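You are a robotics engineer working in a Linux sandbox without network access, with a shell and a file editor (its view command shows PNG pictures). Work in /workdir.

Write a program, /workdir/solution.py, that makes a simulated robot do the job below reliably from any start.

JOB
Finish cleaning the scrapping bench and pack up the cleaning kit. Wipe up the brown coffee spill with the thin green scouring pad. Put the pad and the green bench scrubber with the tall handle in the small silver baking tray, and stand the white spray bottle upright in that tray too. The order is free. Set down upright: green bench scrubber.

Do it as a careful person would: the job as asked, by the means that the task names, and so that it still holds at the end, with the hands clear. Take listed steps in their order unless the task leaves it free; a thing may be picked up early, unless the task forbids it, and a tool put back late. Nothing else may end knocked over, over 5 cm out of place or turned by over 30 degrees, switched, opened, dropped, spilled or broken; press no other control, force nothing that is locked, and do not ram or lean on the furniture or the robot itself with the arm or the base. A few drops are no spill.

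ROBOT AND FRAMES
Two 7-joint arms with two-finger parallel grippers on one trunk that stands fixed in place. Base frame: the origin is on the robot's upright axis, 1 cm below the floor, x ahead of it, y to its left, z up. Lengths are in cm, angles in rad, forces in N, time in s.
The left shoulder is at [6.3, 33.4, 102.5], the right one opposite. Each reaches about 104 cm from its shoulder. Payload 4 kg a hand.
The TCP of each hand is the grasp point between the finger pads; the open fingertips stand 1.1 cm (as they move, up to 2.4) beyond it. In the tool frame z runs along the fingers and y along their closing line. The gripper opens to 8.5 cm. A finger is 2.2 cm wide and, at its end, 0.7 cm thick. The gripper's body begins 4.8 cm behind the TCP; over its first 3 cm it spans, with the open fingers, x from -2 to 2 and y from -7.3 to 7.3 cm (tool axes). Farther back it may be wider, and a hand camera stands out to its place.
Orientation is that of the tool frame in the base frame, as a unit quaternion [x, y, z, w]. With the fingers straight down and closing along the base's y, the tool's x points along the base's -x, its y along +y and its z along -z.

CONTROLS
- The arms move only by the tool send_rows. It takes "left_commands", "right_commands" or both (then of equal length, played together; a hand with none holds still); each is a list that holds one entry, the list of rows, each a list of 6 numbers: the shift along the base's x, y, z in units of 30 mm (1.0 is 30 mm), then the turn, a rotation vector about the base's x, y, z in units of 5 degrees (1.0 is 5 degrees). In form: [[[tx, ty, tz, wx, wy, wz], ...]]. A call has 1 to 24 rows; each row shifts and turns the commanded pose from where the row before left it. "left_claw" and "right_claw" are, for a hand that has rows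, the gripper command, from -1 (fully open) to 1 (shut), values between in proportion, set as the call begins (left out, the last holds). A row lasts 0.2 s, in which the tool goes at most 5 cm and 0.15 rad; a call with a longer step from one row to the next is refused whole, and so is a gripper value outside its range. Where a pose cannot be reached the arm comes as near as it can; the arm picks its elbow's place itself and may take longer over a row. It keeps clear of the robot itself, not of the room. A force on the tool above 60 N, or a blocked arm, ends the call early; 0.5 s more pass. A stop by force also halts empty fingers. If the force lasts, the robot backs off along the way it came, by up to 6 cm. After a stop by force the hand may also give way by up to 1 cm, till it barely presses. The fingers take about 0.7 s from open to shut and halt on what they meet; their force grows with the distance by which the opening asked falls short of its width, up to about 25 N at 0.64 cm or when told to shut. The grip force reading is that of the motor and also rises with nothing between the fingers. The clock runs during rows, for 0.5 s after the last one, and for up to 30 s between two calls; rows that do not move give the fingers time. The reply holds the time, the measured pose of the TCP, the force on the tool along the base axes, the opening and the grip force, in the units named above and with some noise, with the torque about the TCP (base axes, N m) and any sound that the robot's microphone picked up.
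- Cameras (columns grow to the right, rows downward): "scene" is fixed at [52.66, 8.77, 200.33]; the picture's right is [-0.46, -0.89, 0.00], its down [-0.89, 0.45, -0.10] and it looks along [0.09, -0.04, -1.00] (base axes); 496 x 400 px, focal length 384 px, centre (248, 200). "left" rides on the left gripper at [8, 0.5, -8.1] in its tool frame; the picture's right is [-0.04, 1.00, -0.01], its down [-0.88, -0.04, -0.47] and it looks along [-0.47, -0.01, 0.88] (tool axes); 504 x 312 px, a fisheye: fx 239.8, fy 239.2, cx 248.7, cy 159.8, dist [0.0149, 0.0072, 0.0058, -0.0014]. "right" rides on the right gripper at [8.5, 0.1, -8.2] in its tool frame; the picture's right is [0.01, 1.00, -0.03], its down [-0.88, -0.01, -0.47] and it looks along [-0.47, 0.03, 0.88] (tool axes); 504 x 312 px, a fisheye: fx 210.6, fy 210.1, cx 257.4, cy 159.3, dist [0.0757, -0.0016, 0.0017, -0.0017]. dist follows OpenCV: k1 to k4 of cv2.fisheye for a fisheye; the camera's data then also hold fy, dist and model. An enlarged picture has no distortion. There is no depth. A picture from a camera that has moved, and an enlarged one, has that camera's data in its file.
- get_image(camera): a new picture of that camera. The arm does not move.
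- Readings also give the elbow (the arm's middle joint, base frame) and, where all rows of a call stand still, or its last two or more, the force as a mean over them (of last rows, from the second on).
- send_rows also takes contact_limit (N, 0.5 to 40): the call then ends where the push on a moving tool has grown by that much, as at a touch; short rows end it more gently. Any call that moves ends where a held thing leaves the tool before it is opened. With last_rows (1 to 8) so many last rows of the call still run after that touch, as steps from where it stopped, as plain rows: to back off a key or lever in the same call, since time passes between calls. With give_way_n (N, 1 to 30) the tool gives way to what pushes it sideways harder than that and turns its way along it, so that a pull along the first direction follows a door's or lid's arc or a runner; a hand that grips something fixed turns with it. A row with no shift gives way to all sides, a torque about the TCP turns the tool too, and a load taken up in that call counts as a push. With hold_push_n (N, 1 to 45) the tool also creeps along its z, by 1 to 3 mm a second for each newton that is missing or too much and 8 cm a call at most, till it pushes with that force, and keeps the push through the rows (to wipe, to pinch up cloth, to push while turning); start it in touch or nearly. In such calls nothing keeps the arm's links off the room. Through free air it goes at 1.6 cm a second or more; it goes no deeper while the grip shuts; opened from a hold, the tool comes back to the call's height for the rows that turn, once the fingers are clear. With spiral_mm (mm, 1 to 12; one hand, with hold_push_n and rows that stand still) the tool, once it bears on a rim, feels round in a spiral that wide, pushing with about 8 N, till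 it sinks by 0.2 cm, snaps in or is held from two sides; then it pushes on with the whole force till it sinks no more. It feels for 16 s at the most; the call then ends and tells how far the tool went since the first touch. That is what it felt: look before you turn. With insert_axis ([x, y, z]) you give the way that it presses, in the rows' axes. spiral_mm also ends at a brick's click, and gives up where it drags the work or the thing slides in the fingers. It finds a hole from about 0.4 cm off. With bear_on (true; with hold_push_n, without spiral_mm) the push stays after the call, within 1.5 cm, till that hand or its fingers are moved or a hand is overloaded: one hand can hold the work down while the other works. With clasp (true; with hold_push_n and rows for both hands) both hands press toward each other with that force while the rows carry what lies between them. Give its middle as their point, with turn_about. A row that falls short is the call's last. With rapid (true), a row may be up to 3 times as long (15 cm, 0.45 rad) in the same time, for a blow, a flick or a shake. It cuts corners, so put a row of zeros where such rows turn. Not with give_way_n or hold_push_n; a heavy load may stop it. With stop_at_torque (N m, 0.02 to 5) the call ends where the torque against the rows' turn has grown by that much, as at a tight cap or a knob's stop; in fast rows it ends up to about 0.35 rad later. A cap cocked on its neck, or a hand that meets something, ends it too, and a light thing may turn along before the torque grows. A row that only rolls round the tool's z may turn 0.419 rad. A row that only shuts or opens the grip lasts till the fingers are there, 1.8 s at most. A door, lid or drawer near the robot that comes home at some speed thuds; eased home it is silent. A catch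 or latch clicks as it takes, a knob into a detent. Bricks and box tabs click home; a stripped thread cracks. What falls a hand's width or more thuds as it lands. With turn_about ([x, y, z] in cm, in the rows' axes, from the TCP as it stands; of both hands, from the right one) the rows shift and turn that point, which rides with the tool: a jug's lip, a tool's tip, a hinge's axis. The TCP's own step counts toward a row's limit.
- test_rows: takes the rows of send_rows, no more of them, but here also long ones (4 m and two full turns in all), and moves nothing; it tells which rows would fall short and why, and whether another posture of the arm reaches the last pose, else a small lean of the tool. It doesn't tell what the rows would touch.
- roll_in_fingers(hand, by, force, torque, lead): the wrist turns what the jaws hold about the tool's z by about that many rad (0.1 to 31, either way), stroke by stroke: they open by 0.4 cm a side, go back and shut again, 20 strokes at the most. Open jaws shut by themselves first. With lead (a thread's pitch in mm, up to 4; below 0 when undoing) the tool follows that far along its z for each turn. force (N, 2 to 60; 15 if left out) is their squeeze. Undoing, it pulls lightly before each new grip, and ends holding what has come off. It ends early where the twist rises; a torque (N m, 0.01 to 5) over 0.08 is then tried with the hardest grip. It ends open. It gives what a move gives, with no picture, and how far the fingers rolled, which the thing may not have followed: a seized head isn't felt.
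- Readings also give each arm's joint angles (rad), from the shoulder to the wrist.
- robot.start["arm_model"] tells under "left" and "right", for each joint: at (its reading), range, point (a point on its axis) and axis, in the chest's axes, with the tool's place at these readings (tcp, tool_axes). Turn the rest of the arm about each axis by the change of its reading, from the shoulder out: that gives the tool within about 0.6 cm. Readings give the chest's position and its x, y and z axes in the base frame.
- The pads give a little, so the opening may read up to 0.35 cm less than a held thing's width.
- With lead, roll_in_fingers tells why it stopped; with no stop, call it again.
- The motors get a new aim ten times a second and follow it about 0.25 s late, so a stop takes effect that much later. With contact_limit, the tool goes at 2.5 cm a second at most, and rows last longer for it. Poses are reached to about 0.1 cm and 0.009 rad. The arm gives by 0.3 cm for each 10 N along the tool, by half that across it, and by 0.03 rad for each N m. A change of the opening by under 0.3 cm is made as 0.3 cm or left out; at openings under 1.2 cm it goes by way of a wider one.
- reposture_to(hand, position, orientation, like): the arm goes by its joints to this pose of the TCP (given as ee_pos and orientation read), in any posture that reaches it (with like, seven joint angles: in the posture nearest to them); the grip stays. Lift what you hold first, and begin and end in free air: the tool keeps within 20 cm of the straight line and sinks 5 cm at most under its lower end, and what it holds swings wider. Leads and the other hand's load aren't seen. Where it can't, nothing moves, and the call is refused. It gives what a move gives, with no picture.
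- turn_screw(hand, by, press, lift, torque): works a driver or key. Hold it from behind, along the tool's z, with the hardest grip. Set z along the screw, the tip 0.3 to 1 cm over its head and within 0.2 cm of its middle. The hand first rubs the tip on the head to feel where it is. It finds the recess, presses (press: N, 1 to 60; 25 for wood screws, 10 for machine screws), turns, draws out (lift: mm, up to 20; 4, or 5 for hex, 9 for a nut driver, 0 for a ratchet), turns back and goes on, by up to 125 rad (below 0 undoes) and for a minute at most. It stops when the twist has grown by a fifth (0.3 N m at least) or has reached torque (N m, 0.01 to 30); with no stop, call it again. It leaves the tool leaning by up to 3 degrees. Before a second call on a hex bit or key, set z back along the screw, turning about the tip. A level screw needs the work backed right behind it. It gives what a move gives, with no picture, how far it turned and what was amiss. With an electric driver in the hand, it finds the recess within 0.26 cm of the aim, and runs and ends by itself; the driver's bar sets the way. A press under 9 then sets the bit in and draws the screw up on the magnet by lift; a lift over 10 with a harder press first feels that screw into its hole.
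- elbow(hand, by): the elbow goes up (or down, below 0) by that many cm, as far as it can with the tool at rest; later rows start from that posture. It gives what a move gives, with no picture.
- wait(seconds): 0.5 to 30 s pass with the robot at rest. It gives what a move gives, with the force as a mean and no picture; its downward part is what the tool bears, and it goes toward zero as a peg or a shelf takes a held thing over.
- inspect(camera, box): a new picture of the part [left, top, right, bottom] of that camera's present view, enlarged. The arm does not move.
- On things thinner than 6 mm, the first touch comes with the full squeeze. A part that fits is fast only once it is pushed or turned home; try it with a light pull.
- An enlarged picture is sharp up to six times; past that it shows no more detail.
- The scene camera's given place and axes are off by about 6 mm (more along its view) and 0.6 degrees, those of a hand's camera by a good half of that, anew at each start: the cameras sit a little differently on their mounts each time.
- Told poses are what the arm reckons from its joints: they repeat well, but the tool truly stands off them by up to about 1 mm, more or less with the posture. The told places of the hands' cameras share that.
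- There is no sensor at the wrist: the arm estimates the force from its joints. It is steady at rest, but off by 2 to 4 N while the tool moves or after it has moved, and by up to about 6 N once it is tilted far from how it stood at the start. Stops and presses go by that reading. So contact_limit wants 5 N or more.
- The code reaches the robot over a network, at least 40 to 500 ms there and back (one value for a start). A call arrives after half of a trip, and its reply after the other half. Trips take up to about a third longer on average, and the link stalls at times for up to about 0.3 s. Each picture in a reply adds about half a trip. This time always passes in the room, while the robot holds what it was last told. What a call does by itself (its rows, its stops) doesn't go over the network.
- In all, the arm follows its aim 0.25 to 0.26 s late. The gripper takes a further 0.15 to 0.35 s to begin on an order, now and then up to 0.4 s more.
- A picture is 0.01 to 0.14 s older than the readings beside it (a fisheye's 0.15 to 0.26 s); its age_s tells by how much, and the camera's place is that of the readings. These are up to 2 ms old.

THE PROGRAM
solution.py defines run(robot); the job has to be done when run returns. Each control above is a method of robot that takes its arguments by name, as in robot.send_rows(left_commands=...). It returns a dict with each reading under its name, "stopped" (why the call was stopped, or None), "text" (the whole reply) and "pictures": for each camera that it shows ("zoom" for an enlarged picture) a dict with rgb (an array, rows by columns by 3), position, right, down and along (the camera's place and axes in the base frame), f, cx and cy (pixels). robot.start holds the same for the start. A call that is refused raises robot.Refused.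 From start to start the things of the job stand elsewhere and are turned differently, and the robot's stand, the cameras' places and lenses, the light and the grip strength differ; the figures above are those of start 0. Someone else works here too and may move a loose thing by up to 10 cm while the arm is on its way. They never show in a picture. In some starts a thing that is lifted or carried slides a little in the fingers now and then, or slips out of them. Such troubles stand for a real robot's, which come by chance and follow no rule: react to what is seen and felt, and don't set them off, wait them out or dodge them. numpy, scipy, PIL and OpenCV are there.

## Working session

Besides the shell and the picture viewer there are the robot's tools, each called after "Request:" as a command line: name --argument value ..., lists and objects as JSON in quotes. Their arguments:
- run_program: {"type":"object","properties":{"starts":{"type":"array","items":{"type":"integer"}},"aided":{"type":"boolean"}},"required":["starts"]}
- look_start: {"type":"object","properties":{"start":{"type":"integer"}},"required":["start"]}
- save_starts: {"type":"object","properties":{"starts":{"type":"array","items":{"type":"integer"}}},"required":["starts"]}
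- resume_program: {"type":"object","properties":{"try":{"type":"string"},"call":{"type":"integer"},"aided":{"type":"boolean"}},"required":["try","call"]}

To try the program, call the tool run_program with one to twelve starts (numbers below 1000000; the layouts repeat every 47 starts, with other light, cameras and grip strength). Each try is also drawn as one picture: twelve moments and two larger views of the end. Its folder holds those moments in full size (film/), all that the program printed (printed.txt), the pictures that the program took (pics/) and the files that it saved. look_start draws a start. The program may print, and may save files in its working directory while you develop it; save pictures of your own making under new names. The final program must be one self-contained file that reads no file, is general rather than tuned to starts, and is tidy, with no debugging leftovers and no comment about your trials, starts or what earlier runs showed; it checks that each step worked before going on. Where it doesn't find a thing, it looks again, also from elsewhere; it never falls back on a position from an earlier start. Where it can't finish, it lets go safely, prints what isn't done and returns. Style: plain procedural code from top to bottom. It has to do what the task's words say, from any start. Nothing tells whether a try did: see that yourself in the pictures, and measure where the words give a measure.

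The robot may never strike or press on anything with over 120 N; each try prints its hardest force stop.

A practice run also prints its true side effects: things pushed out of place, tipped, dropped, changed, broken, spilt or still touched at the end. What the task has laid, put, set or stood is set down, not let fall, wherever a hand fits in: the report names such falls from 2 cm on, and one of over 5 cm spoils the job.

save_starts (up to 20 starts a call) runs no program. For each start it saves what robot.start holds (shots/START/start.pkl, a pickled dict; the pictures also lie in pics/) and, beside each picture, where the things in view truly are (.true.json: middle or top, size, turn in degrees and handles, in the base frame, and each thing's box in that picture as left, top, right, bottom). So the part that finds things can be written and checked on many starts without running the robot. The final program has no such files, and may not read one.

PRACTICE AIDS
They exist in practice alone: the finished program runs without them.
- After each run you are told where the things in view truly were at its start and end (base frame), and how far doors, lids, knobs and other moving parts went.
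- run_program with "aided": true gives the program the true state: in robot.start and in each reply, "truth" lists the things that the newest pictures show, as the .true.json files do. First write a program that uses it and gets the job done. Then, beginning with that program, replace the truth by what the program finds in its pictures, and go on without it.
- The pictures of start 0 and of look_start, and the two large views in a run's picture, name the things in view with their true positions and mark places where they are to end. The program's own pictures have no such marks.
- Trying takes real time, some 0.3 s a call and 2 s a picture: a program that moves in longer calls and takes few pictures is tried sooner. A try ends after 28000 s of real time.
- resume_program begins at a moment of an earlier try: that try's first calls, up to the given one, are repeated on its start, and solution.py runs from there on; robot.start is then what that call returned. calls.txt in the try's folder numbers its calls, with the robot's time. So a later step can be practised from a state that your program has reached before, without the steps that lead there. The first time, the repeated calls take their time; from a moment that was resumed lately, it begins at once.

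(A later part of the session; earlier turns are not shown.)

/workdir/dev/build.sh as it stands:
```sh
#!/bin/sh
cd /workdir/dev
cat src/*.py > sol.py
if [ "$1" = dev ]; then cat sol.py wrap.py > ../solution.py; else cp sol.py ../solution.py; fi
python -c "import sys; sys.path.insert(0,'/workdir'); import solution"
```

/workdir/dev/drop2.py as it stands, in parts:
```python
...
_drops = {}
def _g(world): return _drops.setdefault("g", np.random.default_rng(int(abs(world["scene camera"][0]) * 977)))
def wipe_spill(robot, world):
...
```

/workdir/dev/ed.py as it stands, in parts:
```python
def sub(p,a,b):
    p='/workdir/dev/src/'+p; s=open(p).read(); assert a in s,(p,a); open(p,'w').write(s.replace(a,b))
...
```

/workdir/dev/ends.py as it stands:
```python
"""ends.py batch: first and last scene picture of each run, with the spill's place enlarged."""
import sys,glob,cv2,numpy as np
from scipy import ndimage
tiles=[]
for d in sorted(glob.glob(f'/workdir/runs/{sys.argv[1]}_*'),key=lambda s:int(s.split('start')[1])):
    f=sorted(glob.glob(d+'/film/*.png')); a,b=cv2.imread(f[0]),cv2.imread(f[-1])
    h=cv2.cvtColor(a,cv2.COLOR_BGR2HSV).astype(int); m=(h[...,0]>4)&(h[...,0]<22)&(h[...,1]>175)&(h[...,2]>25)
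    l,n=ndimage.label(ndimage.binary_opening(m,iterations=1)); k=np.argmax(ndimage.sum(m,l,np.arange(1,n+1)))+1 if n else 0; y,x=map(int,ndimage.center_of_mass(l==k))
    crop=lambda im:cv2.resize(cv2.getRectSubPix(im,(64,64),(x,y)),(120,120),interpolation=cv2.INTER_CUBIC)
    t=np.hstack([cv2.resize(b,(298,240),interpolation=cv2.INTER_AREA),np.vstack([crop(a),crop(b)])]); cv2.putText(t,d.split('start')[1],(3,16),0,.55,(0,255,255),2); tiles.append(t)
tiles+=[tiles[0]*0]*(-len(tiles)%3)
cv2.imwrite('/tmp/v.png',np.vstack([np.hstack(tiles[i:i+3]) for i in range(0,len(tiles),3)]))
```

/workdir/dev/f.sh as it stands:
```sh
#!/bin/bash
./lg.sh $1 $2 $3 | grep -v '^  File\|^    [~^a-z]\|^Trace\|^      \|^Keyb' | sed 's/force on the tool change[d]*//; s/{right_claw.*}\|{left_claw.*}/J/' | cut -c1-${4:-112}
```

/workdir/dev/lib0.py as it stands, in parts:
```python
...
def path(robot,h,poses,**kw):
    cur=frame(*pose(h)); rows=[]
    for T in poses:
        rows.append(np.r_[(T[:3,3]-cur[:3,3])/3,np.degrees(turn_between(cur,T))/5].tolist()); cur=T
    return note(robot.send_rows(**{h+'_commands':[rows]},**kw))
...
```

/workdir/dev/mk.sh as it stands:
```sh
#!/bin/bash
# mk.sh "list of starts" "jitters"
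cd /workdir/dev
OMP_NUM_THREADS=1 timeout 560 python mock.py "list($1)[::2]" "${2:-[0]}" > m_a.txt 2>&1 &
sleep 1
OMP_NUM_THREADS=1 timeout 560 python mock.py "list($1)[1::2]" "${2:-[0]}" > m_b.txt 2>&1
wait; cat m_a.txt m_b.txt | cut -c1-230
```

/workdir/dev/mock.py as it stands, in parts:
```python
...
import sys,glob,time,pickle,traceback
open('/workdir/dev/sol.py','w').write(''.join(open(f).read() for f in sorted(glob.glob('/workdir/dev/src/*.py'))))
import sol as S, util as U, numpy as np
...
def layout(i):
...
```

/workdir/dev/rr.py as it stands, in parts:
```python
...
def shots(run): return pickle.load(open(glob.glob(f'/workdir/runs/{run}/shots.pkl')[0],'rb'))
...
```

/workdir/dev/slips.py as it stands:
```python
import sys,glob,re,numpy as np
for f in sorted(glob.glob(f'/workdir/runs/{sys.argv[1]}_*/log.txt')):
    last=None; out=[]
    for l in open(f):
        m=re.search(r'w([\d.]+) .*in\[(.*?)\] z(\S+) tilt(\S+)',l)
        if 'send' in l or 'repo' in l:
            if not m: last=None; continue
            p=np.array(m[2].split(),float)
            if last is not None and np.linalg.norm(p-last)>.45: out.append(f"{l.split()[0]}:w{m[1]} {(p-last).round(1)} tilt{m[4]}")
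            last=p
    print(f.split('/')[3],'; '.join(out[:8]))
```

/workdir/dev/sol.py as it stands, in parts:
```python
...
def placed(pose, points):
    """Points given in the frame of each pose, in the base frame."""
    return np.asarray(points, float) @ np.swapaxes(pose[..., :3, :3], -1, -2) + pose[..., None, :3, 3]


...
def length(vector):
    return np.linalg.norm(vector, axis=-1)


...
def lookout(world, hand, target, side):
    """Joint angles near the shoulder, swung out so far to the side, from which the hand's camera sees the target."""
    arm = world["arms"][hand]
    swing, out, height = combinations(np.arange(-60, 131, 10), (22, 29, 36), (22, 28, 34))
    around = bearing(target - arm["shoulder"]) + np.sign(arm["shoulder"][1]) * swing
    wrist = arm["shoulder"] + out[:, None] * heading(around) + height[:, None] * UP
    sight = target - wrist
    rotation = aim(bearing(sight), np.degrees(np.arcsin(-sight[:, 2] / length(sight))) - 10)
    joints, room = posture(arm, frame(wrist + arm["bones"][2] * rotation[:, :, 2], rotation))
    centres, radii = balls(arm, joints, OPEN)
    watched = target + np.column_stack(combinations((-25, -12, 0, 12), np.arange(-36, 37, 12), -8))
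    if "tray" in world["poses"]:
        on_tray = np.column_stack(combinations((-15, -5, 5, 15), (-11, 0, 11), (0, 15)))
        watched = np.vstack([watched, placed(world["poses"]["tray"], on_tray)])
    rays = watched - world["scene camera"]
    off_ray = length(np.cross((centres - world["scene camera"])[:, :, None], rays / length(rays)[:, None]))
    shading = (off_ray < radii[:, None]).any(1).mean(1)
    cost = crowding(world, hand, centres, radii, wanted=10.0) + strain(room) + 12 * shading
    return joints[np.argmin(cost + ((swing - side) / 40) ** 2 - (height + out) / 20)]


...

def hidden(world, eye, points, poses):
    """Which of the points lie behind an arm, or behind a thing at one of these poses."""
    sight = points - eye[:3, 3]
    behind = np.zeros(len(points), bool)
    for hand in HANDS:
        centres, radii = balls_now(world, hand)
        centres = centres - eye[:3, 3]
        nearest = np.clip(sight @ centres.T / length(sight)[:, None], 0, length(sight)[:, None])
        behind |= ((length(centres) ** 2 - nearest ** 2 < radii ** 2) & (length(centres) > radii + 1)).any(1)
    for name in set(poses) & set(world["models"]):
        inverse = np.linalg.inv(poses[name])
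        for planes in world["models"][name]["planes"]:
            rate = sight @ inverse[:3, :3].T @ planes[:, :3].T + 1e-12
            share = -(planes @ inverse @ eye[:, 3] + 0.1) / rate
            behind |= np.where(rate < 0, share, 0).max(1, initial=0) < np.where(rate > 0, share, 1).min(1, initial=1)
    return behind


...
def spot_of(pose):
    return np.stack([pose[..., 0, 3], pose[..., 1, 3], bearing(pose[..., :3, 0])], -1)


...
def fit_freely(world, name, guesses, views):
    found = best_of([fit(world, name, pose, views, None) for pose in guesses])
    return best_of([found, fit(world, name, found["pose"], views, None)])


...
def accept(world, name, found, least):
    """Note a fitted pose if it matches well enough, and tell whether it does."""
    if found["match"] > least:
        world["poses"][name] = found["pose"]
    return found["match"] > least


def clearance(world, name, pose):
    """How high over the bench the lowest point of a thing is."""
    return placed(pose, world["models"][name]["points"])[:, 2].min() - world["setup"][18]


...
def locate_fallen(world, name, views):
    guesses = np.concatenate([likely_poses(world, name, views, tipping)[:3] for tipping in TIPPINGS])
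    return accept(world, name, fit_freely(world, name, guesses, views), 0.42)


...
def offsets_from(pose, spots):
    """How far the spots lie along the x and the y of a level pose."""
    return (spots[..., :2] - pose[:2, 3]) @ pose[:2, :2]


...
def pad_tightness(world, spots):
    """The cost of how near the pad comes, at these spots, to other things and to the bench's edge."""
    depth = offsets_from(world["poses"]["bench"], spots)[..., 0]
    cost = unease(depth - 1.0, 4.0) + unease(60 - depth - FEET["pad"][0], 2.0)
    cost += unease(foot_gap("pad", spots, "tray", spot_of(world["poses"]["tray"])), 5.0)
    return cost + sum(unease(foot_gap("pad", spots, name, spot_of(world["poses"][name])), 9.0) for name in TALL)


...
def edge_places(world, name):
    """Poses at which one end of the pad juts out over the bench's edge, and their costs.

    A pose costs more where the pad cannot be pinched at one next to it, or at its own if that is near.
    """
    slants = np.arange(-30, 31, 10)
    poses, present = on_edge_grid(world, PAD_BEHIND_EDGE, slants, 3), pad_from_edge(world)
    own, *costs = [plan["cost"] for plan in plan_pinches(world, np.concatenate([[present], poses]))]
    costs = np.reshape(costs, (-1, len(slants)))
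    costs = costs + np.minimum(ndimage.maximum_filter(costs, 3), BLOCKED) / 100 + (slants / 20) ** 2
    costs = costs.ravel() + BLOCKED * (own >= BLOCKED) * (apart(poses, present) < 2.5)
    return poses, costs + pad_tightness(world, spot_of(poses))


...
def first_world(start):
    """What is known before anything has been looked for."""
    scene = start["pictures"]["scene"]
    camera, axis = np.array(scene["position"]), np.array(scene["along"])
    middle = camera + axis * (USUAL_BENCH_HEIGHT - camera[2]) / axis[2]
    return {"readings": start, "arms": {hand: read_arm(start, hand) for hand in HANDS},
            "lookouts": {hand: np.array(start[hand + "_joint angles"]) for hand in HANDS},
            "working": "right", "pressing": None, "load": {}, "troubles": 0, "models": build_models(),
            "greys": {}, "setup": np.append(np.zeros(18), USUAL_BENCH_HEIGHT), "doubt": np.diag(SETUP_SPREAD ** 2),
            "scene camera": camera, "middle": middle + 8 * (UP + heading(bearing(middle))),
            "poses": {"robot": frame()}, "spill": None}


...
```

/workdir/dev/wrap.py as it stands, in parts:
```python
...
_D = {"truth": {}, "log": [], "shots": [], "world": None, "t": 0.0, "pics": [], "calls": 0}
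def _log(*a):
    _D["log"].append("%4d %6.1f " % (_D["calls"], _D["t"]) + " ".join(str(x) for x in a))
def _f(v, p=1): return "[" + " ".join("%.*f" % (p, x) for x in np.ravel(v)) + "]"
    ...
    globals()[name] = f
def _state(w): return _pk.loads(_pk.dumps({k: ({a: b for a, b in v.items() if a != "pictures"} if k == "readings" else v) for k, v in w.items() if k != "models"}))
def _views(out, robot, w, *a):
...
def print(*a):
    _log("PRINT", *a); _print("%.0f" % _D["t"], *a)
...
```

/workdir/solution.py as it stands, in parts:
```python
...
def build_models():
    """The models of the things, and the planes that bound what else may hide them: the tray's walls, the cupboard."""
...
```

View /tmp/v.png

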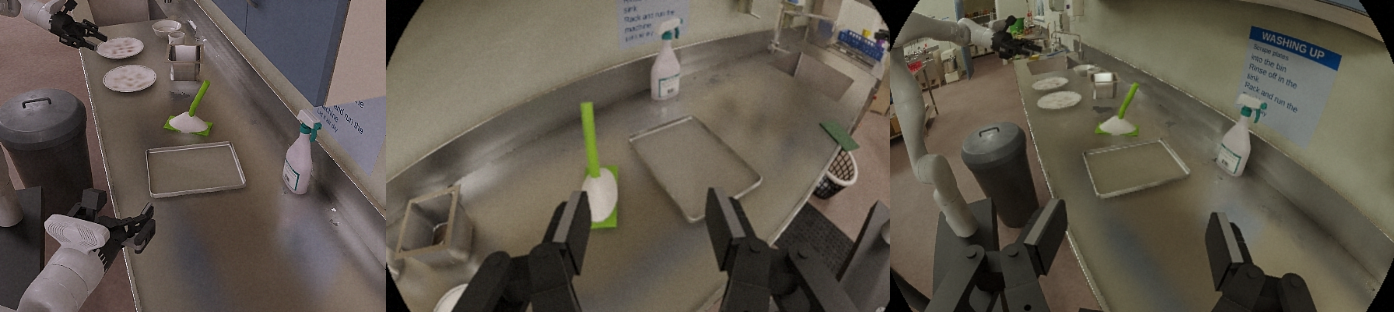

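```bash
cd /workdir/dev; python - <<'EOF'
from ed import *
sub('58_look.py','''    return accept(world, name, fit_freely(world, name, guesses, views), 0.42)
''','''    found = fit_freely(world, name, guesses, views)
    return clearance(world, name, found["pose"]) > -1.5 and accept(world, name, found, 0.42)
''')
sub('50_cameras.py','''def hidden(world''','''def in_scene(world, points):
    """Which of the points lie within the scene camera's picture."""
    scene = world["scene"]
    x, y, z = ((points - scene["position"]) @ scene[axis] for axis in ("right", "down", "along"))
    return np.maximum(np.abs(x) / scene["cx"], np.abs(y) / scene["cy"]) * scene["f"] < z


def hidden(world''')
sub('40_travel.py','''    rays = watched - world["scene camera"]
    off_ray = length(np.cross((centres - world["scene camera"])[:, :, None], rays / length(rays)[:, None]))
''','''    rays, centres_seen = watched - world["scene"]["position"], centres - world["scene"]["position"]
    off_ray = length(np.cross(centres_seen[:, :, None], rays / length(rays)[:, None]))
''')
sub('90_run.py','''"scene camera": camera,''','''"scene": scene,''')
sub('70_pad.py','''    A pose costs more where the pad cannot be pinched at one next to it, or at its own if that is near.
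''','''    A pose costs more out of the scene camera's view, and where the pad cannot be pinched at one next to it
    or, if that is near, at its own.
''')
sub('70_pad.py','''    return poses, costs + pad_tightness(world, spot_of(poses))
''','''    unseen = ~in_scene(world, placed(poses, world["models"][name]["skin"]))
    return poses, costs + pad_tightness(world, spot_of(poses)) + 10 * unseen.mean(1)
''')
EOF
sed -i 's/world\["scene camera"\]\[0\]/world["scene"]["position"][0]/' drop.py drop2.py
sed -i 's/({a: b for a, b in v.items() if a != "pictures"} if k == "readings" else v)/({a: b for a, b in v.items() if a not in ("pictures", "rgb")} if k in ("readings", "scene") else v)/' wrap.py
./build.sh; awk 'length>120' sol.py; grep -n "scene camera\"" src/*.py
grep -h -B1 "OK m" ../runs/0[34]*/log.txt | awk '/NOT FOUND/{n=$3; c=$1; next} $3==n && $1==c {print} {n=""}' | sed 's/.*err \[\([^]]*\)\].*/\1/' | awk '{print $3}' | sort -n | uniq -c | tr '\n' ' '
cat > /tmp/l.py <<'EOF'
import sys; sys.path.insert(0,'/workdir/dev')
from mock import *
for i in range(37,47):
    try: P,sp,z=layout(i); print(i,spot_of(P['bench']),None if sp is None else (len(sp),offsets_from(P['bench'],sp.mean(0))))
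    except Exception as e: print(i,repr(e))
EOF
python /tmp/l.py
```

```text
      3 -0.0       6 0.0       3 0.1 37 [41.7  0.2 -2.2] (44, array([ 15.9, -16.4]))
38 [ 41.  -10.2  -5.9] (41, array([17. , -5.9]))
39 [ 40.7 -18.8  -5.6] (37, array([16., -3.]))
40 [41.8  9.4  2. ] (40, array([ 16.6, -24.7]))
41 [43.9 -6.4 -2.6] (44, array([ 14.7, -14.6]))
42 [41.2 -8.5 -7.1] (37, array([ 16.3, -11.1]))
43 [44.2  5.7  4.4] (40, array([ 15.6, -21. ]))
44 [43.5 12.6 -2.4] (44, array([ 16.3, -24.8]))
45 [46.3  2.2  3.8] (42, array([ 16.1, -11.2]))
46 [44.7  2.4  1.4] (42, array([ 16.4, -13.6]))
```

```bash
cd /workdir/dev; ./mk.sh "range(47)" "[0]" > /tmp/m0.txt; grep -c "Done$" /tmp/m0.txt; grep -v "Done$" /tmp/m0.txt; grep "Trouble\|LIMIT\|bot[-0-9]\|scr[-0-9]\|tq" /tmp/m0.txt | cut -c1-200; grep "^\(3[7-9]\|4[0-9]\)/" /tmp/m0.txt
```

```text
47
44/0 t316 cpu14 pics103 drag102 gap0.5 LIMIT0.0 | pad:l scr:l bot:r179 Done
3/0 t297 cpu12 pics101 drag72 gap1.2 LIMIT0.0 | pad:r bot:r22 scr:r Done
31/0 t285 cpu14 pics102 drag90 gap0.5 bot0.6 slide1.5 | pad:r scr:l bot:r97 Done
38/0 t266 cpu13 pics96 drag78 gap1.2  | pad:l scr:l bot:r82 Done
40/0 t268 cpu11 pics96 drag74 gap1.2  | pad:l bot:l119 scr:l Done
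42/0 t269 cpu10 pics96 drag75 gap1.2  | pad:l bot:r7 scr:l Done
44/0 t316 cpu14 pics103 drag102 gap0.5 LIMIT0.0 | pad:l scr:l bot:r179 Done
46/0 t308 cpu10 pics109 drag89 gap1.2  | pad:l bot:r82 scr:l Done
37/0 t262 cpu10 pics99 drag62 gap1.2  | pad:l bot:l112 scr:r Done
39/0 t293 cpu12 pics107 drag78 gap1.2  | pad:r bot:r14 scr:r Done
41/0 t290 cpu10 pics104 drag87 gap1.2  | pad:l bot:r104 scr:l Done
43/0 t291 cpu10 pics102 drag73 gap1.2  | pad:l bot:l157 scr:r Done
45/0 t275 cpu11 pics99 drag74 gap1.2  | pad:l bot:l157 scr:r Done
```

```bash
cd /workdir/dev; cat > res3.py <<'EOF'


def first_world(start):
    sh = _pk.load(open("/workdir/runs/049_start4745/shots.pkl", "rb"))
    w = sh[25]["world"]; w["models"] = build_models(); w["scene"] = start["pictures"].get("scene") or dict(sh[25]["pics"])["scene"]
    w["readings"] = start; _D["world"] = w
    return w
_jr = joint_route; _n_jr = []
def joint_route(world, hand, goal):
    _n_jr.append(1)
    r = [np.array([1.51, 1.82, 2.43, 1.89, -0.54, 1.03, -0.59]), goal] if len(_n_jr) == 1 else _jr(world, hand, goal)
    _log("route", *[_f(x, 2) for x in r]); return r
_LIMIT = 700
EOF
./build.sh dev; cat res3.py >> ../solution.py
```

```text
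(no output)
```

Request:
resume_program --try "049_start4745" --call 143 --aided true

```text
start 4745: the program ran to its end; ended at 420 s after 63 calls; force stops 0; side effects: none; picture: runs/051_start4745/film.png
truly, at the start (base frame, cm): scouring pad middle [81.9, -5.2, 92.6], turned 79.0 degrees; baking tray middle [59.1, 29.8, 93.1], turned -156.0 degrees; bench scrubber middle [89.0, -24.9, 102.3], turned -126.0 degrees; sanitiser bottle middle [88.5, 44.0, 105.6], turned 152.0 degrees
truly, at the end (base frame, cm): scouring pad middle [62.5, 36.1, 93.0], turned -155.0 degrees; baking tray middle [59.1, 29.8, 93.1], turned -156.0 degrees; bench scrubber middle [51.4, 26.6, 102.7], turned -67.0 degrees; sanitiser bottle middle [67.3, 27.4, 106.0], turned -156.0 degrees; sanitiser bottle trigger middle [70.7, 28.9, 115.0], turned to -0.0 degrees (shut 0.0, open 20.0)
truly, parts that move: sanitiser bottle trigger turns from 0 (shut) to 20 (open) degrees: -0 at the start, -0 to -0 on the way, -0 at the end
418 Done: the spill is wiped up and the kit stands in the tray.
t 418 cpu 23
```

```bash
cd /workdir/dev; ./f.sh "050_start4745" 0 22 190; ./build.sh dev
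```

```text
Traceback (most recent call last):
  File "<stdin>", line 2, in <module>
IndexError: list index out of range
```

```bash
cd /workdir/dev; ./f.sh "051_start4745" 0 18 190; ls ../runs | tail -3; tail -3 ../solution.py
```

```text
0 route [1.51 1.82 2.43 1.89 -0.54 1.03 -0.59] [-0.94 0.14 0.01 1.68 -1.23 1.66 1.86]
1 REFUSED reposture_to it found no way there; nothing moved [1.51 1.82 2.43 1.89 -0.54 1.03 -0.59] []
2 repo l 52 23 116 
2 route [0.46 -0.04 1.04 1.89 0.16 1.23 -0.62] [-0.01 -0.03 0.88 1.93 -0.20 1.29 -0.00] [-0.94 0.14 0.01 1.68 -1.23 1.66 1.86]
3 repo l 30 54 105 
4 repo l 29 50 104 
5 repo l 48 41 127 
6 send l 1 [47.9 41.1 127.0] F[-2 0 -2] w5.96 J
6 survey
    #0 pad m0.69 [62.4 36.1 25.2] err [-0.1 0.0 -0.1] yaw 0.2 
9 take_hold
10 send r 1 [50.4 -29.2 128.6] F[1 -1 -3] w6.03 J
10 route [-0.08 0.55 -0.00 1.25 -0.79 0.59 1.22]
11 repo r 82 -26 113 
    #1 scrubber m0.67 [88.9 -25.0 -125.7] err [-0.1 -0.1 0.0] yaw 0.3 
15 send r 8 [87.5 -23.3 108.7] F[1 -1 -3] w6.03 {cl: 12}
    #2 scrubber m0.74 [88.9 -24.9 -125.7] err [-0.1 -0.0 0.0] yaw 0.3 
18 send r 6 [91.2 -21.6 105.9] F[2 -2 -3] w6.03 {cl: 12}
049_start4745
049_start4746
051_start4745
    finally:
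        _print("t %.0f cpu %.0f" % (_D["t"], time.process_time() - t0))
        open("log.txt", "w").write("\n".join(_D["log"]) + "\n"); _pk.dump(_D["shots"], open("shots.pkl", "wb"))
```

Request:
run_program --starts '[4740,4746,4734,4736,4784,4786,4787,4789,4791,4792,4793,4750]' --aided true

```text
start 4740: the program ran to its end; ended at 364 s after 213 calls; force stops 0; side effects: none; picture: runs/052_start4740/film.png
truly, at the start (base frame, cm): scouring pad middle [77.4, -16.4, 92.9], turned 34.0 degrees; baking tray middle [69.1, 20.0, 93.5], turned 174.0 degrees; bench scrubber middle [73.4, 43.9, 102.6], turned 148.0 degrees; sanitiser bottle middle [98.1, 5.3, 106.0], turned 91.0 degrees
truly, at the end (base frame, cm): scouring pad middle [74.9, 23.9, 93.3], turned -6.0 degrees; baking tray middle [69.1, 20.0, 93.5], turned 174.0 degrees; bench scrubber middle [60.6, 20.9, 103.0], turned 84.0 degrees; sanitiser bottle middle [75.3, 14.2, 106.4], turned 174.0 degrees
truly, parts that move: sanitiser bottle trigger turns from 0 (shut) to 20 (open) degrees: -0 at the start, -0 to -0 on the way, -0 at the end
364 Done: the spill is wiped up and the kit stands in the tray.
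t 364 cpu 62

start 4746: the program ran to its end; ended at 416 s after 225 calls; force stops 0; side effects: none; picture: runs/052_start4746/film.png
truly, at the start (base frame, cm): scouring pad middle [94.7, 4.9, 93.4], turned -57.0 degrees; baking tray middle [55.6, 27.2, 93.9], turned 105.0 degrees; bench scrubber middle [87.3, 36.6, 103.1], turned 47.0 degrees; sanitiser bottle middle [97.5, -29.6, 106.4], turned 99.0 degrees
truly, at the end (base frame, cm): scouring pad middle [53.2, 20.9, 93.8], turned -76.0 degrees; baking tray middle [55.6, 27.2, 93.9], turned 105.0 degrees; bench scrubber middle [53.8, 35.0, 103.5], turned 14.0 degrees; sanitiser bottle middle [62.9, 22.3, 106.8], turned 104.0 degrees; sanitiser bottle trigger middle [63.8, 18.8, 115.8], turned to -0.0 degrees (shut 0.0, open 20.0)
truly, parts that move: sanitiser bottle trigger turns from 0 (shut) to 20 (open) degrees: -0 at the start, -0 to -0 on the way, -0 at the end; mug cupboard right door turns from 0 (shut) to 105 (open) degrees: 0 at the start, 0 to 0 on the way, 0 at the end; rinse tap lever turns from 0 (shut) to 60 (open) degrees: -0 at the start, -0 to -0 on the way, -0 at the end
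414 Done: the spill is wiped up and the kit stands in the tray.
t 414 cpu 60

start 4734: the program ran to its end; ended at 360 s after 205 calls; force stops 0; side effects: none; picture: runs/052_start4734/film.png
truly, at the start (base frame, cm): scouring pad middle [71.7, -19.1, 92.1], turned -81.0 degrees; baking tray middle [61.8, 23.3, 92.6], turned 101.0 degrees; bench scrubber middle [87.0, 12.4, 101.8], turned 101.0 degrees; sanitiser bottle middle [94.8, -39.6, 105.1], turned 89.0 degrees
truly, at the end (base frame, cm): scouring pad middle [58.9, 16.8, 92.5], turned -79.0 degrees; baking tray middle [61.8, 23.3, 92.6], turned 101.0 degrees; bench scrubber middle [60.4, 31.0, 102.2], turned -169.0 degrees; sanitiser bottle middle [68.6, 17.9, 105.5], turned 101.0 degrees; sanitiser bottle trigger middle [69.3, 14.3, 114.6], turned to -0.0 degrees (shut 0.0, open 20.0)
truly, parts that move: sanitiser bottle trigger turns from 0 (shut) to 20 (open) degrees: -0 at the start, -0 to -0 on the way, -0 at the end; rinse tap lever turns from 0 (shut) to 60 (open) degrees: -0 at the start, -0 to -0 on the way, -0 at the end
359 Done: the spill is wiped up and the kit stands in the tray.
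t 359 cpu 61

start 4736: the program ran to its end; ended at 402 s after 250 calls; force stops 0; side effects: none; picture: runs/052_start4736/film.png
truly, at the start (base frame, cm): scouring pad middle [84.4, 17.2, 92.3], turned 141.0 degrees; baking tray middle [56.5, 20.0, 92.8], turned -169.0 degrees; bench scrubber middle [81.9, -6.7, 102.0], turned -131.0 degrees; sanitiser bottle middle [75.4, 48.3, 105.3], turned 40.0 degrees
truly, at the end (base frame, cm): scouring pad middle [61.9, 24.9, 92.6], turned -170.0 degrees; baking tray middle [56.5, 20.0, 92.8], turned -169.0 degrees; bench scrubber middle [48.9, 18.5, 102.4], turned -80.0 degrees; sanitiser bottle middle [63.8, 15.6, 105.7], turned 10.0 degrees; sanitiser bottle trigger middle [60.2, 15.0, 114.7], turned to -0.0 degrees (shut 0.0, open 20.0)
truly, parts that move: mug cupboard right door turns from 0 (shut) to 105 (open) degrees: 0 at the start, 0 to 0 on the way, 0 at the end; sanitiser bottle trigger turns from 0 (shut) to 20 (open) degrees: -0 at the start, -0 to -0 on the way, -0 at the end
401 Done: the spill is wiped up and the kit stands in the tray.
t 401 cpu 69

start 4784: the program ran to its end; ended at 413 s after 225 calls; force stops 0; side effects: none; picture: runs/052_start4784/film.png
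truly, at the start (base frame, cm): scouring pad middle [62.8, -1.7, 92.1], turned -53.0 degrees; baking tray middle [65.4, 30.7, 92.6], turned 80.0 degrees; bench scrubber middle [88.4, 11.6, 101.8], turned 13.0 degrees; sanitiser bottle middle [85.8, -12.5, 105.1], turned 75.0 degrees
truly, at the end (base frame, cm): scouring pad middle [70.6, 35.9, 92.5], turned 80.0 degrees; baking tray middle [65.4, 30.7, 92.6], turned 80.0 degrees; bench scrubber middle [64.1, 23.1, 102.2], turned -9.0 degrees; sanitiser bottle middle [61.1, 38.2, 105.5], turned 84.0 degrees; sanitiser bottle trigger middle [60.6, 34.5, 114.5], turned to -0.0 degrees (shut 0.0, open 20.0)
truly, parts that move: sanitiser bottle trigger turns from 0 (shut) to 20 (open) degrees: -0 at the start, -0 to -0 on the way, -0 at the end
411 Done: the spill is wiped up and the kit stands in the tray.
t 411 cpu 62

start 4786: the program ran to its end; ended at 399 s after 211 calls; force stops 0; side effects: none; picture: runs/052_start4786/film.png
truly, at the start (base frame, cm): scouring pad middle [81.5, -25.7, 91.8], turned -89.0 degrees; baking tray middle [60.7, 17.8, 92.4], turned -89.0 degrees; bench scrubber middle [89.1, 6.5, 101.5], turned -103.0 degrees; sanitiser bottle middle [86.6, -49.6, 104.9], turned -34.0 degrees
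truly, at the end (base frame, cm): scouring pad middle [56.7, 12.2, 92.2], turned -90.0 degrees; baking tray middle [60.7, 17.8, 92.4], turned -89.0 degrees; bench scrubber middle [60.6, 25.9, 101.9], turned 1.0 degrees; sanitiser bottle middle [66.5, 11.3, 105.3], turned 91.0 degrees; sanitiser bottle trigger middle [66.5, 7.6, 114.3], turned to -0.0 degrees (shut 0.0, open 20.0)
truly, parts that move: sanitiser bottle trigger turns from 0 (shut) to 20 (open) degrees: -0 at the start, -0 to -0 on the way, -0 at the end; rinse tap lever turns from 0 (shut) to 60 (open) degrees: -0 at the start, -0 to -0 on the way, -0 at the end
398 Done: the spill is wiped up and the kit stands in the tray.
t 398 cpu 60

start 4787: the program ran to its end; ended at 552 s after 319 calls; force stops 0; side effects: none; picture: runs/052_start4787/film.png
truly, at the start (base frame, cm): scouring pad middle [77.4, -16.4, 91.8], turned 34.0 degrees; baking tray middle [69.1, 20.0, 92.3], turned 174.0 degrees; bench scrubber middle [73.4, 43.9, 101.5], turned 148.0 degrees; sanitiser bottle middle [98.1, 5.3, 104.8], turned 91.0 degrees
truly, at the end (base frame, cm): scouring pad middle [76.2, 23.3, 92.1], turned -6.0 degrees; baking tray middle [69.4, 20.0, 92.3], turned 174.0 degrees; bench scrubber middle [61.6, 20.8, 101.9], turned 84.0 degrees; sanitiser bottle middle [75.6, 14.0, 105.2], turned 176.0 degrees; sanitiser bottle trigger middle [79.3, 13.8, 114.2], turned to -0.0 degrees (shut 0.0, open 20.0)
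truly, parts that move: sanitiser bottle trigger turns from 0 (shut) to 20 (open) degrees: -0 at the start, -0 to -0 on the way, -0 at the end
187 Trouble: the left arm was stopped: stopped (left hand): the held thing left the tool; the commanded pose is now the measured one
279 Trouble: the left arm was stopped: stopped (left hand): the held thing left the tool; the commanded pose is now the measured one
552 Done: the spill is wiped up and the kit stands in the tray.
t 552 cpu 88

start 4789: the program ran to its end; ended at 423 s after 207 calls; force stops 0; side effects: none; picture: runs/052_start4789/film.png
truly, at the start (base frame, cm): scouring pad middle [79.3, -19.0, 93.2], turned -54.0 degrees; baking tray middle [65.7, 7.7, 93.7], turned 159.0 degrees; bench scrubber middle [77.7, 30.6, 102.9], turned -63.0 degrees; sanitiser bottle middle [85.5, -49.8, 106.2], turned -41.0 degrees
truly, at the end (base frame, cm): scouring pad middle [72.3, 9.5, 93.6], turned -21.0 degrees; baking tray middle [65.7, 7.7, 93.7], turned 159.0 degrees; bench scrubber middle [57.8, 10.6, 103.3], turned -111.0 degrees; sanitiser bottle middle [69.5, 0.2, 106.6], turned -21.0 degrees; sanitiser bottle trigger middle [66.1, 1.6, 115.6], turned to -0.0 degrees (shut 0.0, open 20.0)
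truly, parts that move: sanitiser bottle trigger turns from 0 (shut) to 20 (open) degrees: -0 at the start, -0 to -0 on the way, -0 at the end; mug cupboard right door turns from 0 (shut) to 105 (open) degrees: 17.1 at the start, 17.1 to 17.1 on the way, 17.1 at the end; cloth cupboard right door turns from 0 (shut) to 105 (open) degrees: 0 at the start, 0 to 0 on the way, 0 at the end; mug cupboard left door turns from 0 (shut) to 105 (open) degrees: 0 at the start, 0 to 0 on the way, 0 at the end; rinse tap lever turns from 0 (shut) to 60 (open) degrees: -0 at the start, -0 to -0 on the way, -0 at the end
421 Done: the spill is wiped up and the kit stands in the tray.
t 421 cpu 55

start 4791: the program ran to its end; ended at 409 s after 220 calls; force stops 0; side effects: none; picture: runs/052_start4791/film.png
truly, at the start (base frame, cm): scouring pad middle [87.3, 13.9, 92.8], turned -134.0 degrees; baking tray middle [60.2, 21.0, 93.4], turned 83.0 degrees; bench scrubber middle [81.8, 45.2, 102.5], turned 2.0 degrees; sanitiser bottle middle [83.9, -26.7, 105.8], turned -144.0 degrees
truly, at the end (base frame, cm): scouring pad middle [64.8, 26.5, 93.2], turned -97.0 degrees; baking tray middle [60.2, 21.0, 93.4], turned 83.0 degrees; bench scrubber middle [59.2, 13.4, 102.9], turned -8.0 degrees; sanitiser bottle middle [55.4, 28.7, 106.2], turned -96.0 degrees; sanitiser bottle trigger middle [55.9, 32.3, 115.3], turned to -0.0 degrees (shut 0.0, open 20.0)
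truly, parts that move: sanitiser bottle trigger turns from 0 (shut) to 20 (open) degrees: -0 at the start, -0 to -0 on the way, -0 at the end
408 Done: the spill is wiped up and the kit stands in the tray.
t 408 cpu 62

start 4792: the program ran to its end; ended at 404 s after 198 calls; force stops 0; side effects: none; picture: runs/052_start4792/film.png
truly, at the start (base frame, cm): scouring pad middle [81.9, -5.2, 93.3], turned 79.0 degrees; baking tray middle [59.1, 29.8, 93.8], turned -156.0 degrees; bench scrubber middle [89.0, -24.9, 103.0], turned -126.0 degrees; sanitiser bottle middle [88.5, 44.0, 106.3], turned 152.0 degrees
truly, at the end (base frame, cm): scouring pad middle [65.9, 28.4, 93.6], turned 23.0 degrees; baking tray middle [59.1, 29.8, 93.8], turned -156.0 degrees; bench scrubber middle [51.8, 26.8, 103.4], turned -66.0 degrees; sanitiser bottle middle [63.1, 37.8, 106.7], turned -158.0 degrees; sanitiser bottle trigger middle [66.5, 39.2, 115.7], turned to -0.0 degrees (shut 0.0, open 20.0)
truly, parts that move: sanitiser bottle trigger turns from 0 (shut) to 20 (open) degrees: -0 at the start, -0 to -0 on the way, -0 at the end
401 Done: the spill is wiped up and the kit stands in the tray.
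t 401 cpu 55

start 4793: the program ran to its end; ended at 482 s after 225 calls; force stops 0; side effects: none; picture: runs/052_start4793/film.png
truly, at the start (base frame, cm): scouring pad middle [94.7, 4.9, 92.8], turned -57.0 degrees; baking tray middle [55.6, 27.2, 93.4], turned 105.0 degrees; bench scrubber middle [87.3, 36.6, 102.5], turned 47.0 degrees; sanitiser bottle middle [97.5, -29.6, 105.9], turned 99.0 degrees
truly, at the end (base frame, cm): scouring pad middle [53.1, 20.7, 93.2], turned -75.0 degrees; baking tray middle [55.6, 27.2, 93.4], turned 105.0 degrees; bench scrubber middle [53.6, 35.4, 102.9], turned 14.0 degrees; sanitiser bottle middle [62.9, 22.1, 106.3], turned 104.0 degrees; sanitiser bottle trigger middle [63.8, 18.5, 115.3], turned to -0.0 degrees (shut 0.0, open 20.0)
truly, parts that move: sanitiser bottle trigger turns from 0 (shut) to 20 (open) degrees: -0 at the start, -0 to -0 on the way, -0 at the end; mug cupboard right door turns from 0 (shut) to 105 (open) degrees: 0 at the start, 0 to 0 on the way, 0 at the end; rinse tap lever turns from 0 (shut) to 60 (open) degrees: -0 at the start, -0 to -0 on the way, -0 at the end
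480 Done: the spill is wiped up and the kit stands in the tray.
t 480 cpu 62

start 4750: the program ran to its end; ended at 438 s after 226 calls; force stops 0; side effects: none; picture: runs/052_start4750/film.png
truly, at the start (base frame, cm): scouring pad middle [49.1, -73.5, 92.9], turned -89.0 degrees; baking tray middle [63.8, -29.0, 93.5], turned 155.0 degrees; bench scrubber middle [93.1, -36.6, 102.6], turned -20.0 degrees; sanitiser bottle middle [59.6, -86.2, 106.0], turned -33.0 degrees
truly, at the end (base frame, cm): scouring pad middle [70.4, -27.3, 93.3], turned -24.0 degrees; baking tray middle [63.8, -29.0, 93.5], turned 155.0 degrees; bench scrubber middle [56.2, -25.5, 103.0], turned 65.0 degrees; sanitiser bottle middle [67.4, -36.7, 106.4], turned -24.0 degrees; sanitiser bottle trigger middle [64.0, -35.2, 115.4], turned to -0.0 degrees (shut 0.0, open 20.0)
truly, parts that move: sanitiser bottle trigger turns from 0 (shut) to 20 (open) degrees: -0 at the start, -0 to -0 on the way, -0 at the end; rinse tap lever turns from 0 (shut) to 60 (open) degrees: -0 at the start, -0 to -0 on the way, -0 at the end; mug cupboard left door turns from 0 (shut) to 105 (open) degrees: 12.2 at the start, 12.2 to 12.2 on the way, 12.2 at the end
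436 Done: the spill is wiped up and the kit stands in the tray.
t 436 cpu 64
```

```bash
cd /workdir/dev; python ends.py 052; python slips.py 052 | cut -c1-170; grep -c "NOT FOUND" ../runs/052*/log.txt | sed 's/.*start//; s/.log.txt//' | tr '\n' ' '; echo; grep "NOT FOUND" ../runs/052*/log.txt | sed 's/.*start//; s/.log.txt//' | cut -c1-110 | head -30; grep MOVED ../runs/052*/log.txt | sed 's/.*start//; s/.log.txt//' | grep -v "MOVED pad" | head -20
```

```text
052_start4734 
052_start4736 
052_start4740 133:w3.09 [-0.4  0.   0.3] tilt5
052_start4746 
052_start4750 
052_start4784 101:w0.44 [0.  0.  0.6] tilt50
052_start4786 
052_start4787 89:w0.00 [ 6.7 -8.3  8.8] tilt0; 145:w0.00 [  2.  -10.6   9.1] tilt0; 210:w0.44 [ 0.1 -0.1  0.6] tilt50; 239:w3.00 [-1.1  0.   1.3] tilt9; 243:w2.96 [-0.2  
052_start4789 
052_start4791 
052_start4792 
052_start4793 
4734:0 4736:1 4740:1 4746:0 4750:1 4784:1 4786:0 4787:3 4789:1 4791:1 4792:1 4793:0 
4736: 135  242.4     pad NOT FOUND m0.19 [64.0 25.6 10.0] err [0.0 0.0 -0.1] yaw -1.0 lean 50.2/50
4740: 105  202.1     pad NOT FOUND m0.10 [77.8 23.3 -6.6] err [0.1 -0.0 0.1] yaw 0.4 lean 49.8/50
4750: 104  227.0     pad NOT FOUND m0.26 [72.9 -28.5 -24.6] err [0.0 -0.0 0.0] yaw -0.6 lean 50.3/50
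4784: 104  209.1     pad NOT FOUND m0.31 [71.1 38.3 79.4] err [-0.1 -0.2 0.4] yaw -0.6 lean 50.0/50
4787:  93  189.3     pad NOT FOUND m0.22 [55.0 -22.7 -44.3] err [-4.1 -0.0 13.2] yaw -6.3 lean 36.1/0
4787: 149  280.9     pad NOT FOUND m0.27 [59.6 -20.2 -30.8] err [-5.7 2.1 12.8] yaw -4.8 lean 17.4/0
4787: 213  397.3     pad NOT FOUND m0.27 [77.7 23.4 -6.5] err [-0.5 0.4 0.5] yaw 0.5 lean 49.7/50
4789:  91  214.8     pad NOT FOUND m0.28 [74.9 8.6 -22.2] err [0.1 0.1 -0.3] yaw -0.2 lean 50.0/50
4791: 107  221.9     pad NOT FOUND m0.27 [65.0 28.5 81.6] err [-0.0 -0.1 0.1] yaw -0.4 lean 50.0/50
4792:  89  205.3     pad NOT FOUND m0.22 [68.2 29.6 23.7] err [0.1 -0.0 -0.0] yaw 0.7 lean 49.9/50
```

View /tmp/v.png

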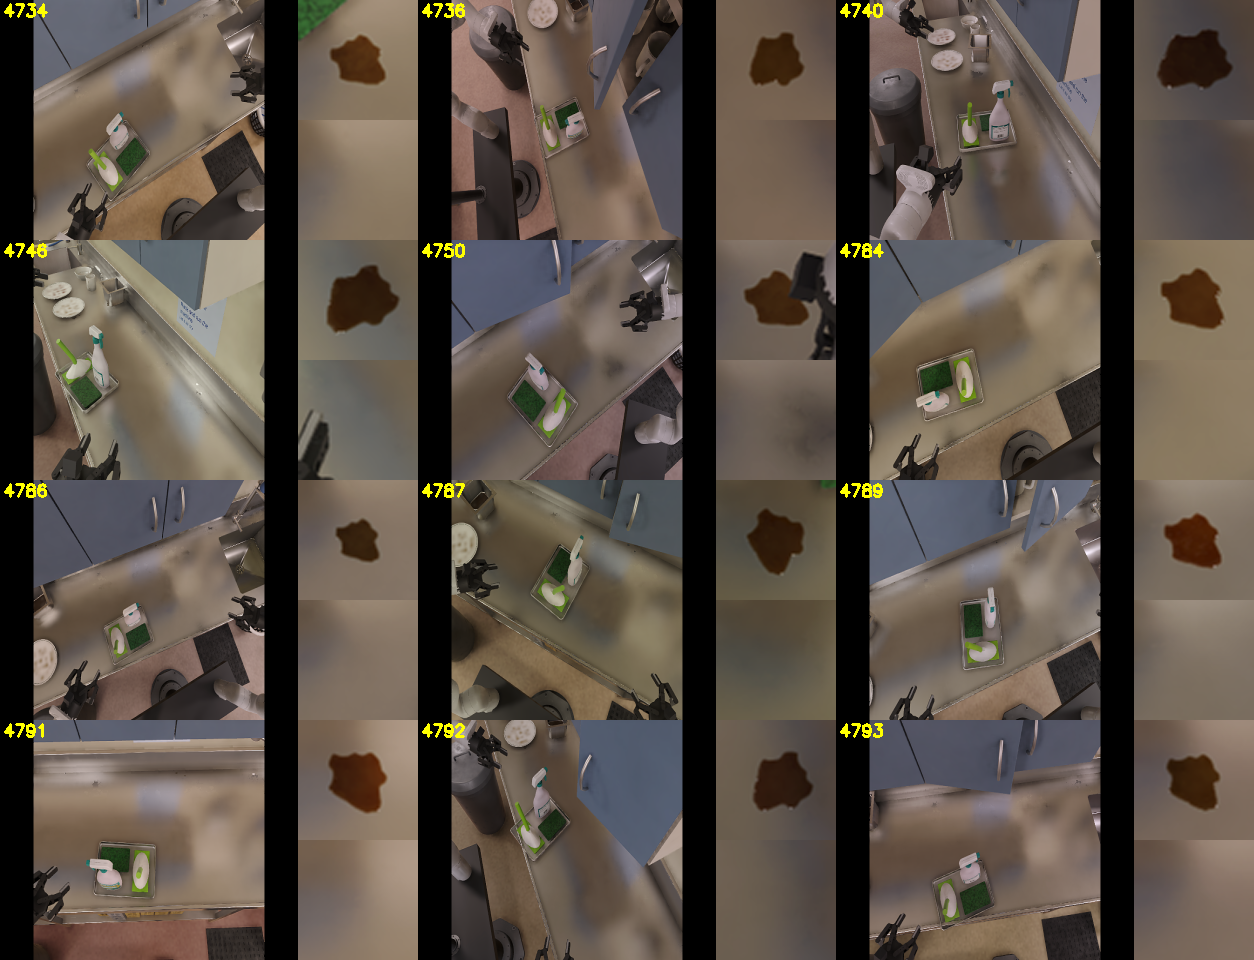

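```bash
cd /workdir/dev && ls && cat build.sh && wc -l src/*.py && grep -n "was stopped" src/*.py
```

```text
again.py
base0.py
build.sh
calib.pkl
col.py
depth.py
drop.py
drop2.py
ed.py
ends.py
errs.py
f.sh
fallen.pkl
fallen2.pkl
final_029.py
final_037.py
grasptab.py
hang.py
head0.py
holds.py
kin0.py
layouts.pkl
lg.sh
lib0.py
m0.png
m1.png
m_a.txt
m_b.txt
mk.sh
mock.py
mock0.py
mont.py
res.py
res2.py
res3.py
rr.py
seq.py
shapefit.py
slips.py
sol.py
src
src_bak_037
src_bak_048
src_bak_0645
src_bak_0920
survey.pkl
survey_tail.py
t1.py
t10.py
t11.py
t12.py
t13.py
t14.py
t15.py
t16.py
t17.py
t18.py
t19.py
t2.py
t20.py
t21.py
t22.py
t23.py
t24.py
t25.py
t26.py
t27.py
t28.py
t29.py
t3.py
t30.py
t31.py
t32.py
t33.py
t34.py
t35.py
t36.py
t4.py
t5.py
t6.py
t7.py
t8.py
t9.py
tq.py
trayF.npy
tray_film.py
trayprof.pkl
util.py
vis0.py
vis1.py
vis2.py
vis3.py
vis4.py
vis5.py
wrap.py
#!/bin/sh
cd /workdir/dev
cat src/*.py > sol.py
if [ "$1" = dev ]; then cat sol.py wrap.py > ../solution.py; else cp sol.py ../solution.py; fi
python -c "import sys; sys.path.insert(0,'/workdir'); import solution"
   105 src/00_head.py
    27 src/05_shapes.py
    86 src/10_geometry.py
    91 src/20_arms.py
    50 src/25_calls.py
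   110 src/30_room.py
   122 src/40_travel.py
    81 src/50_cameras.py
   161 src/55_things.py
   101 src/57_lines.py
   117 src/58_look.py
   112 src/60_places.py
   466 src/62_carry.py
   170 src/65_slide.py
   182 src/70_pad.py
   101 src/90_run.py
  2082 total
src/40_travel.py:66:        require(not world["readings"]["stopped"], f"the {hand} arm was stopped: {world['readings']['stopped']}")
```

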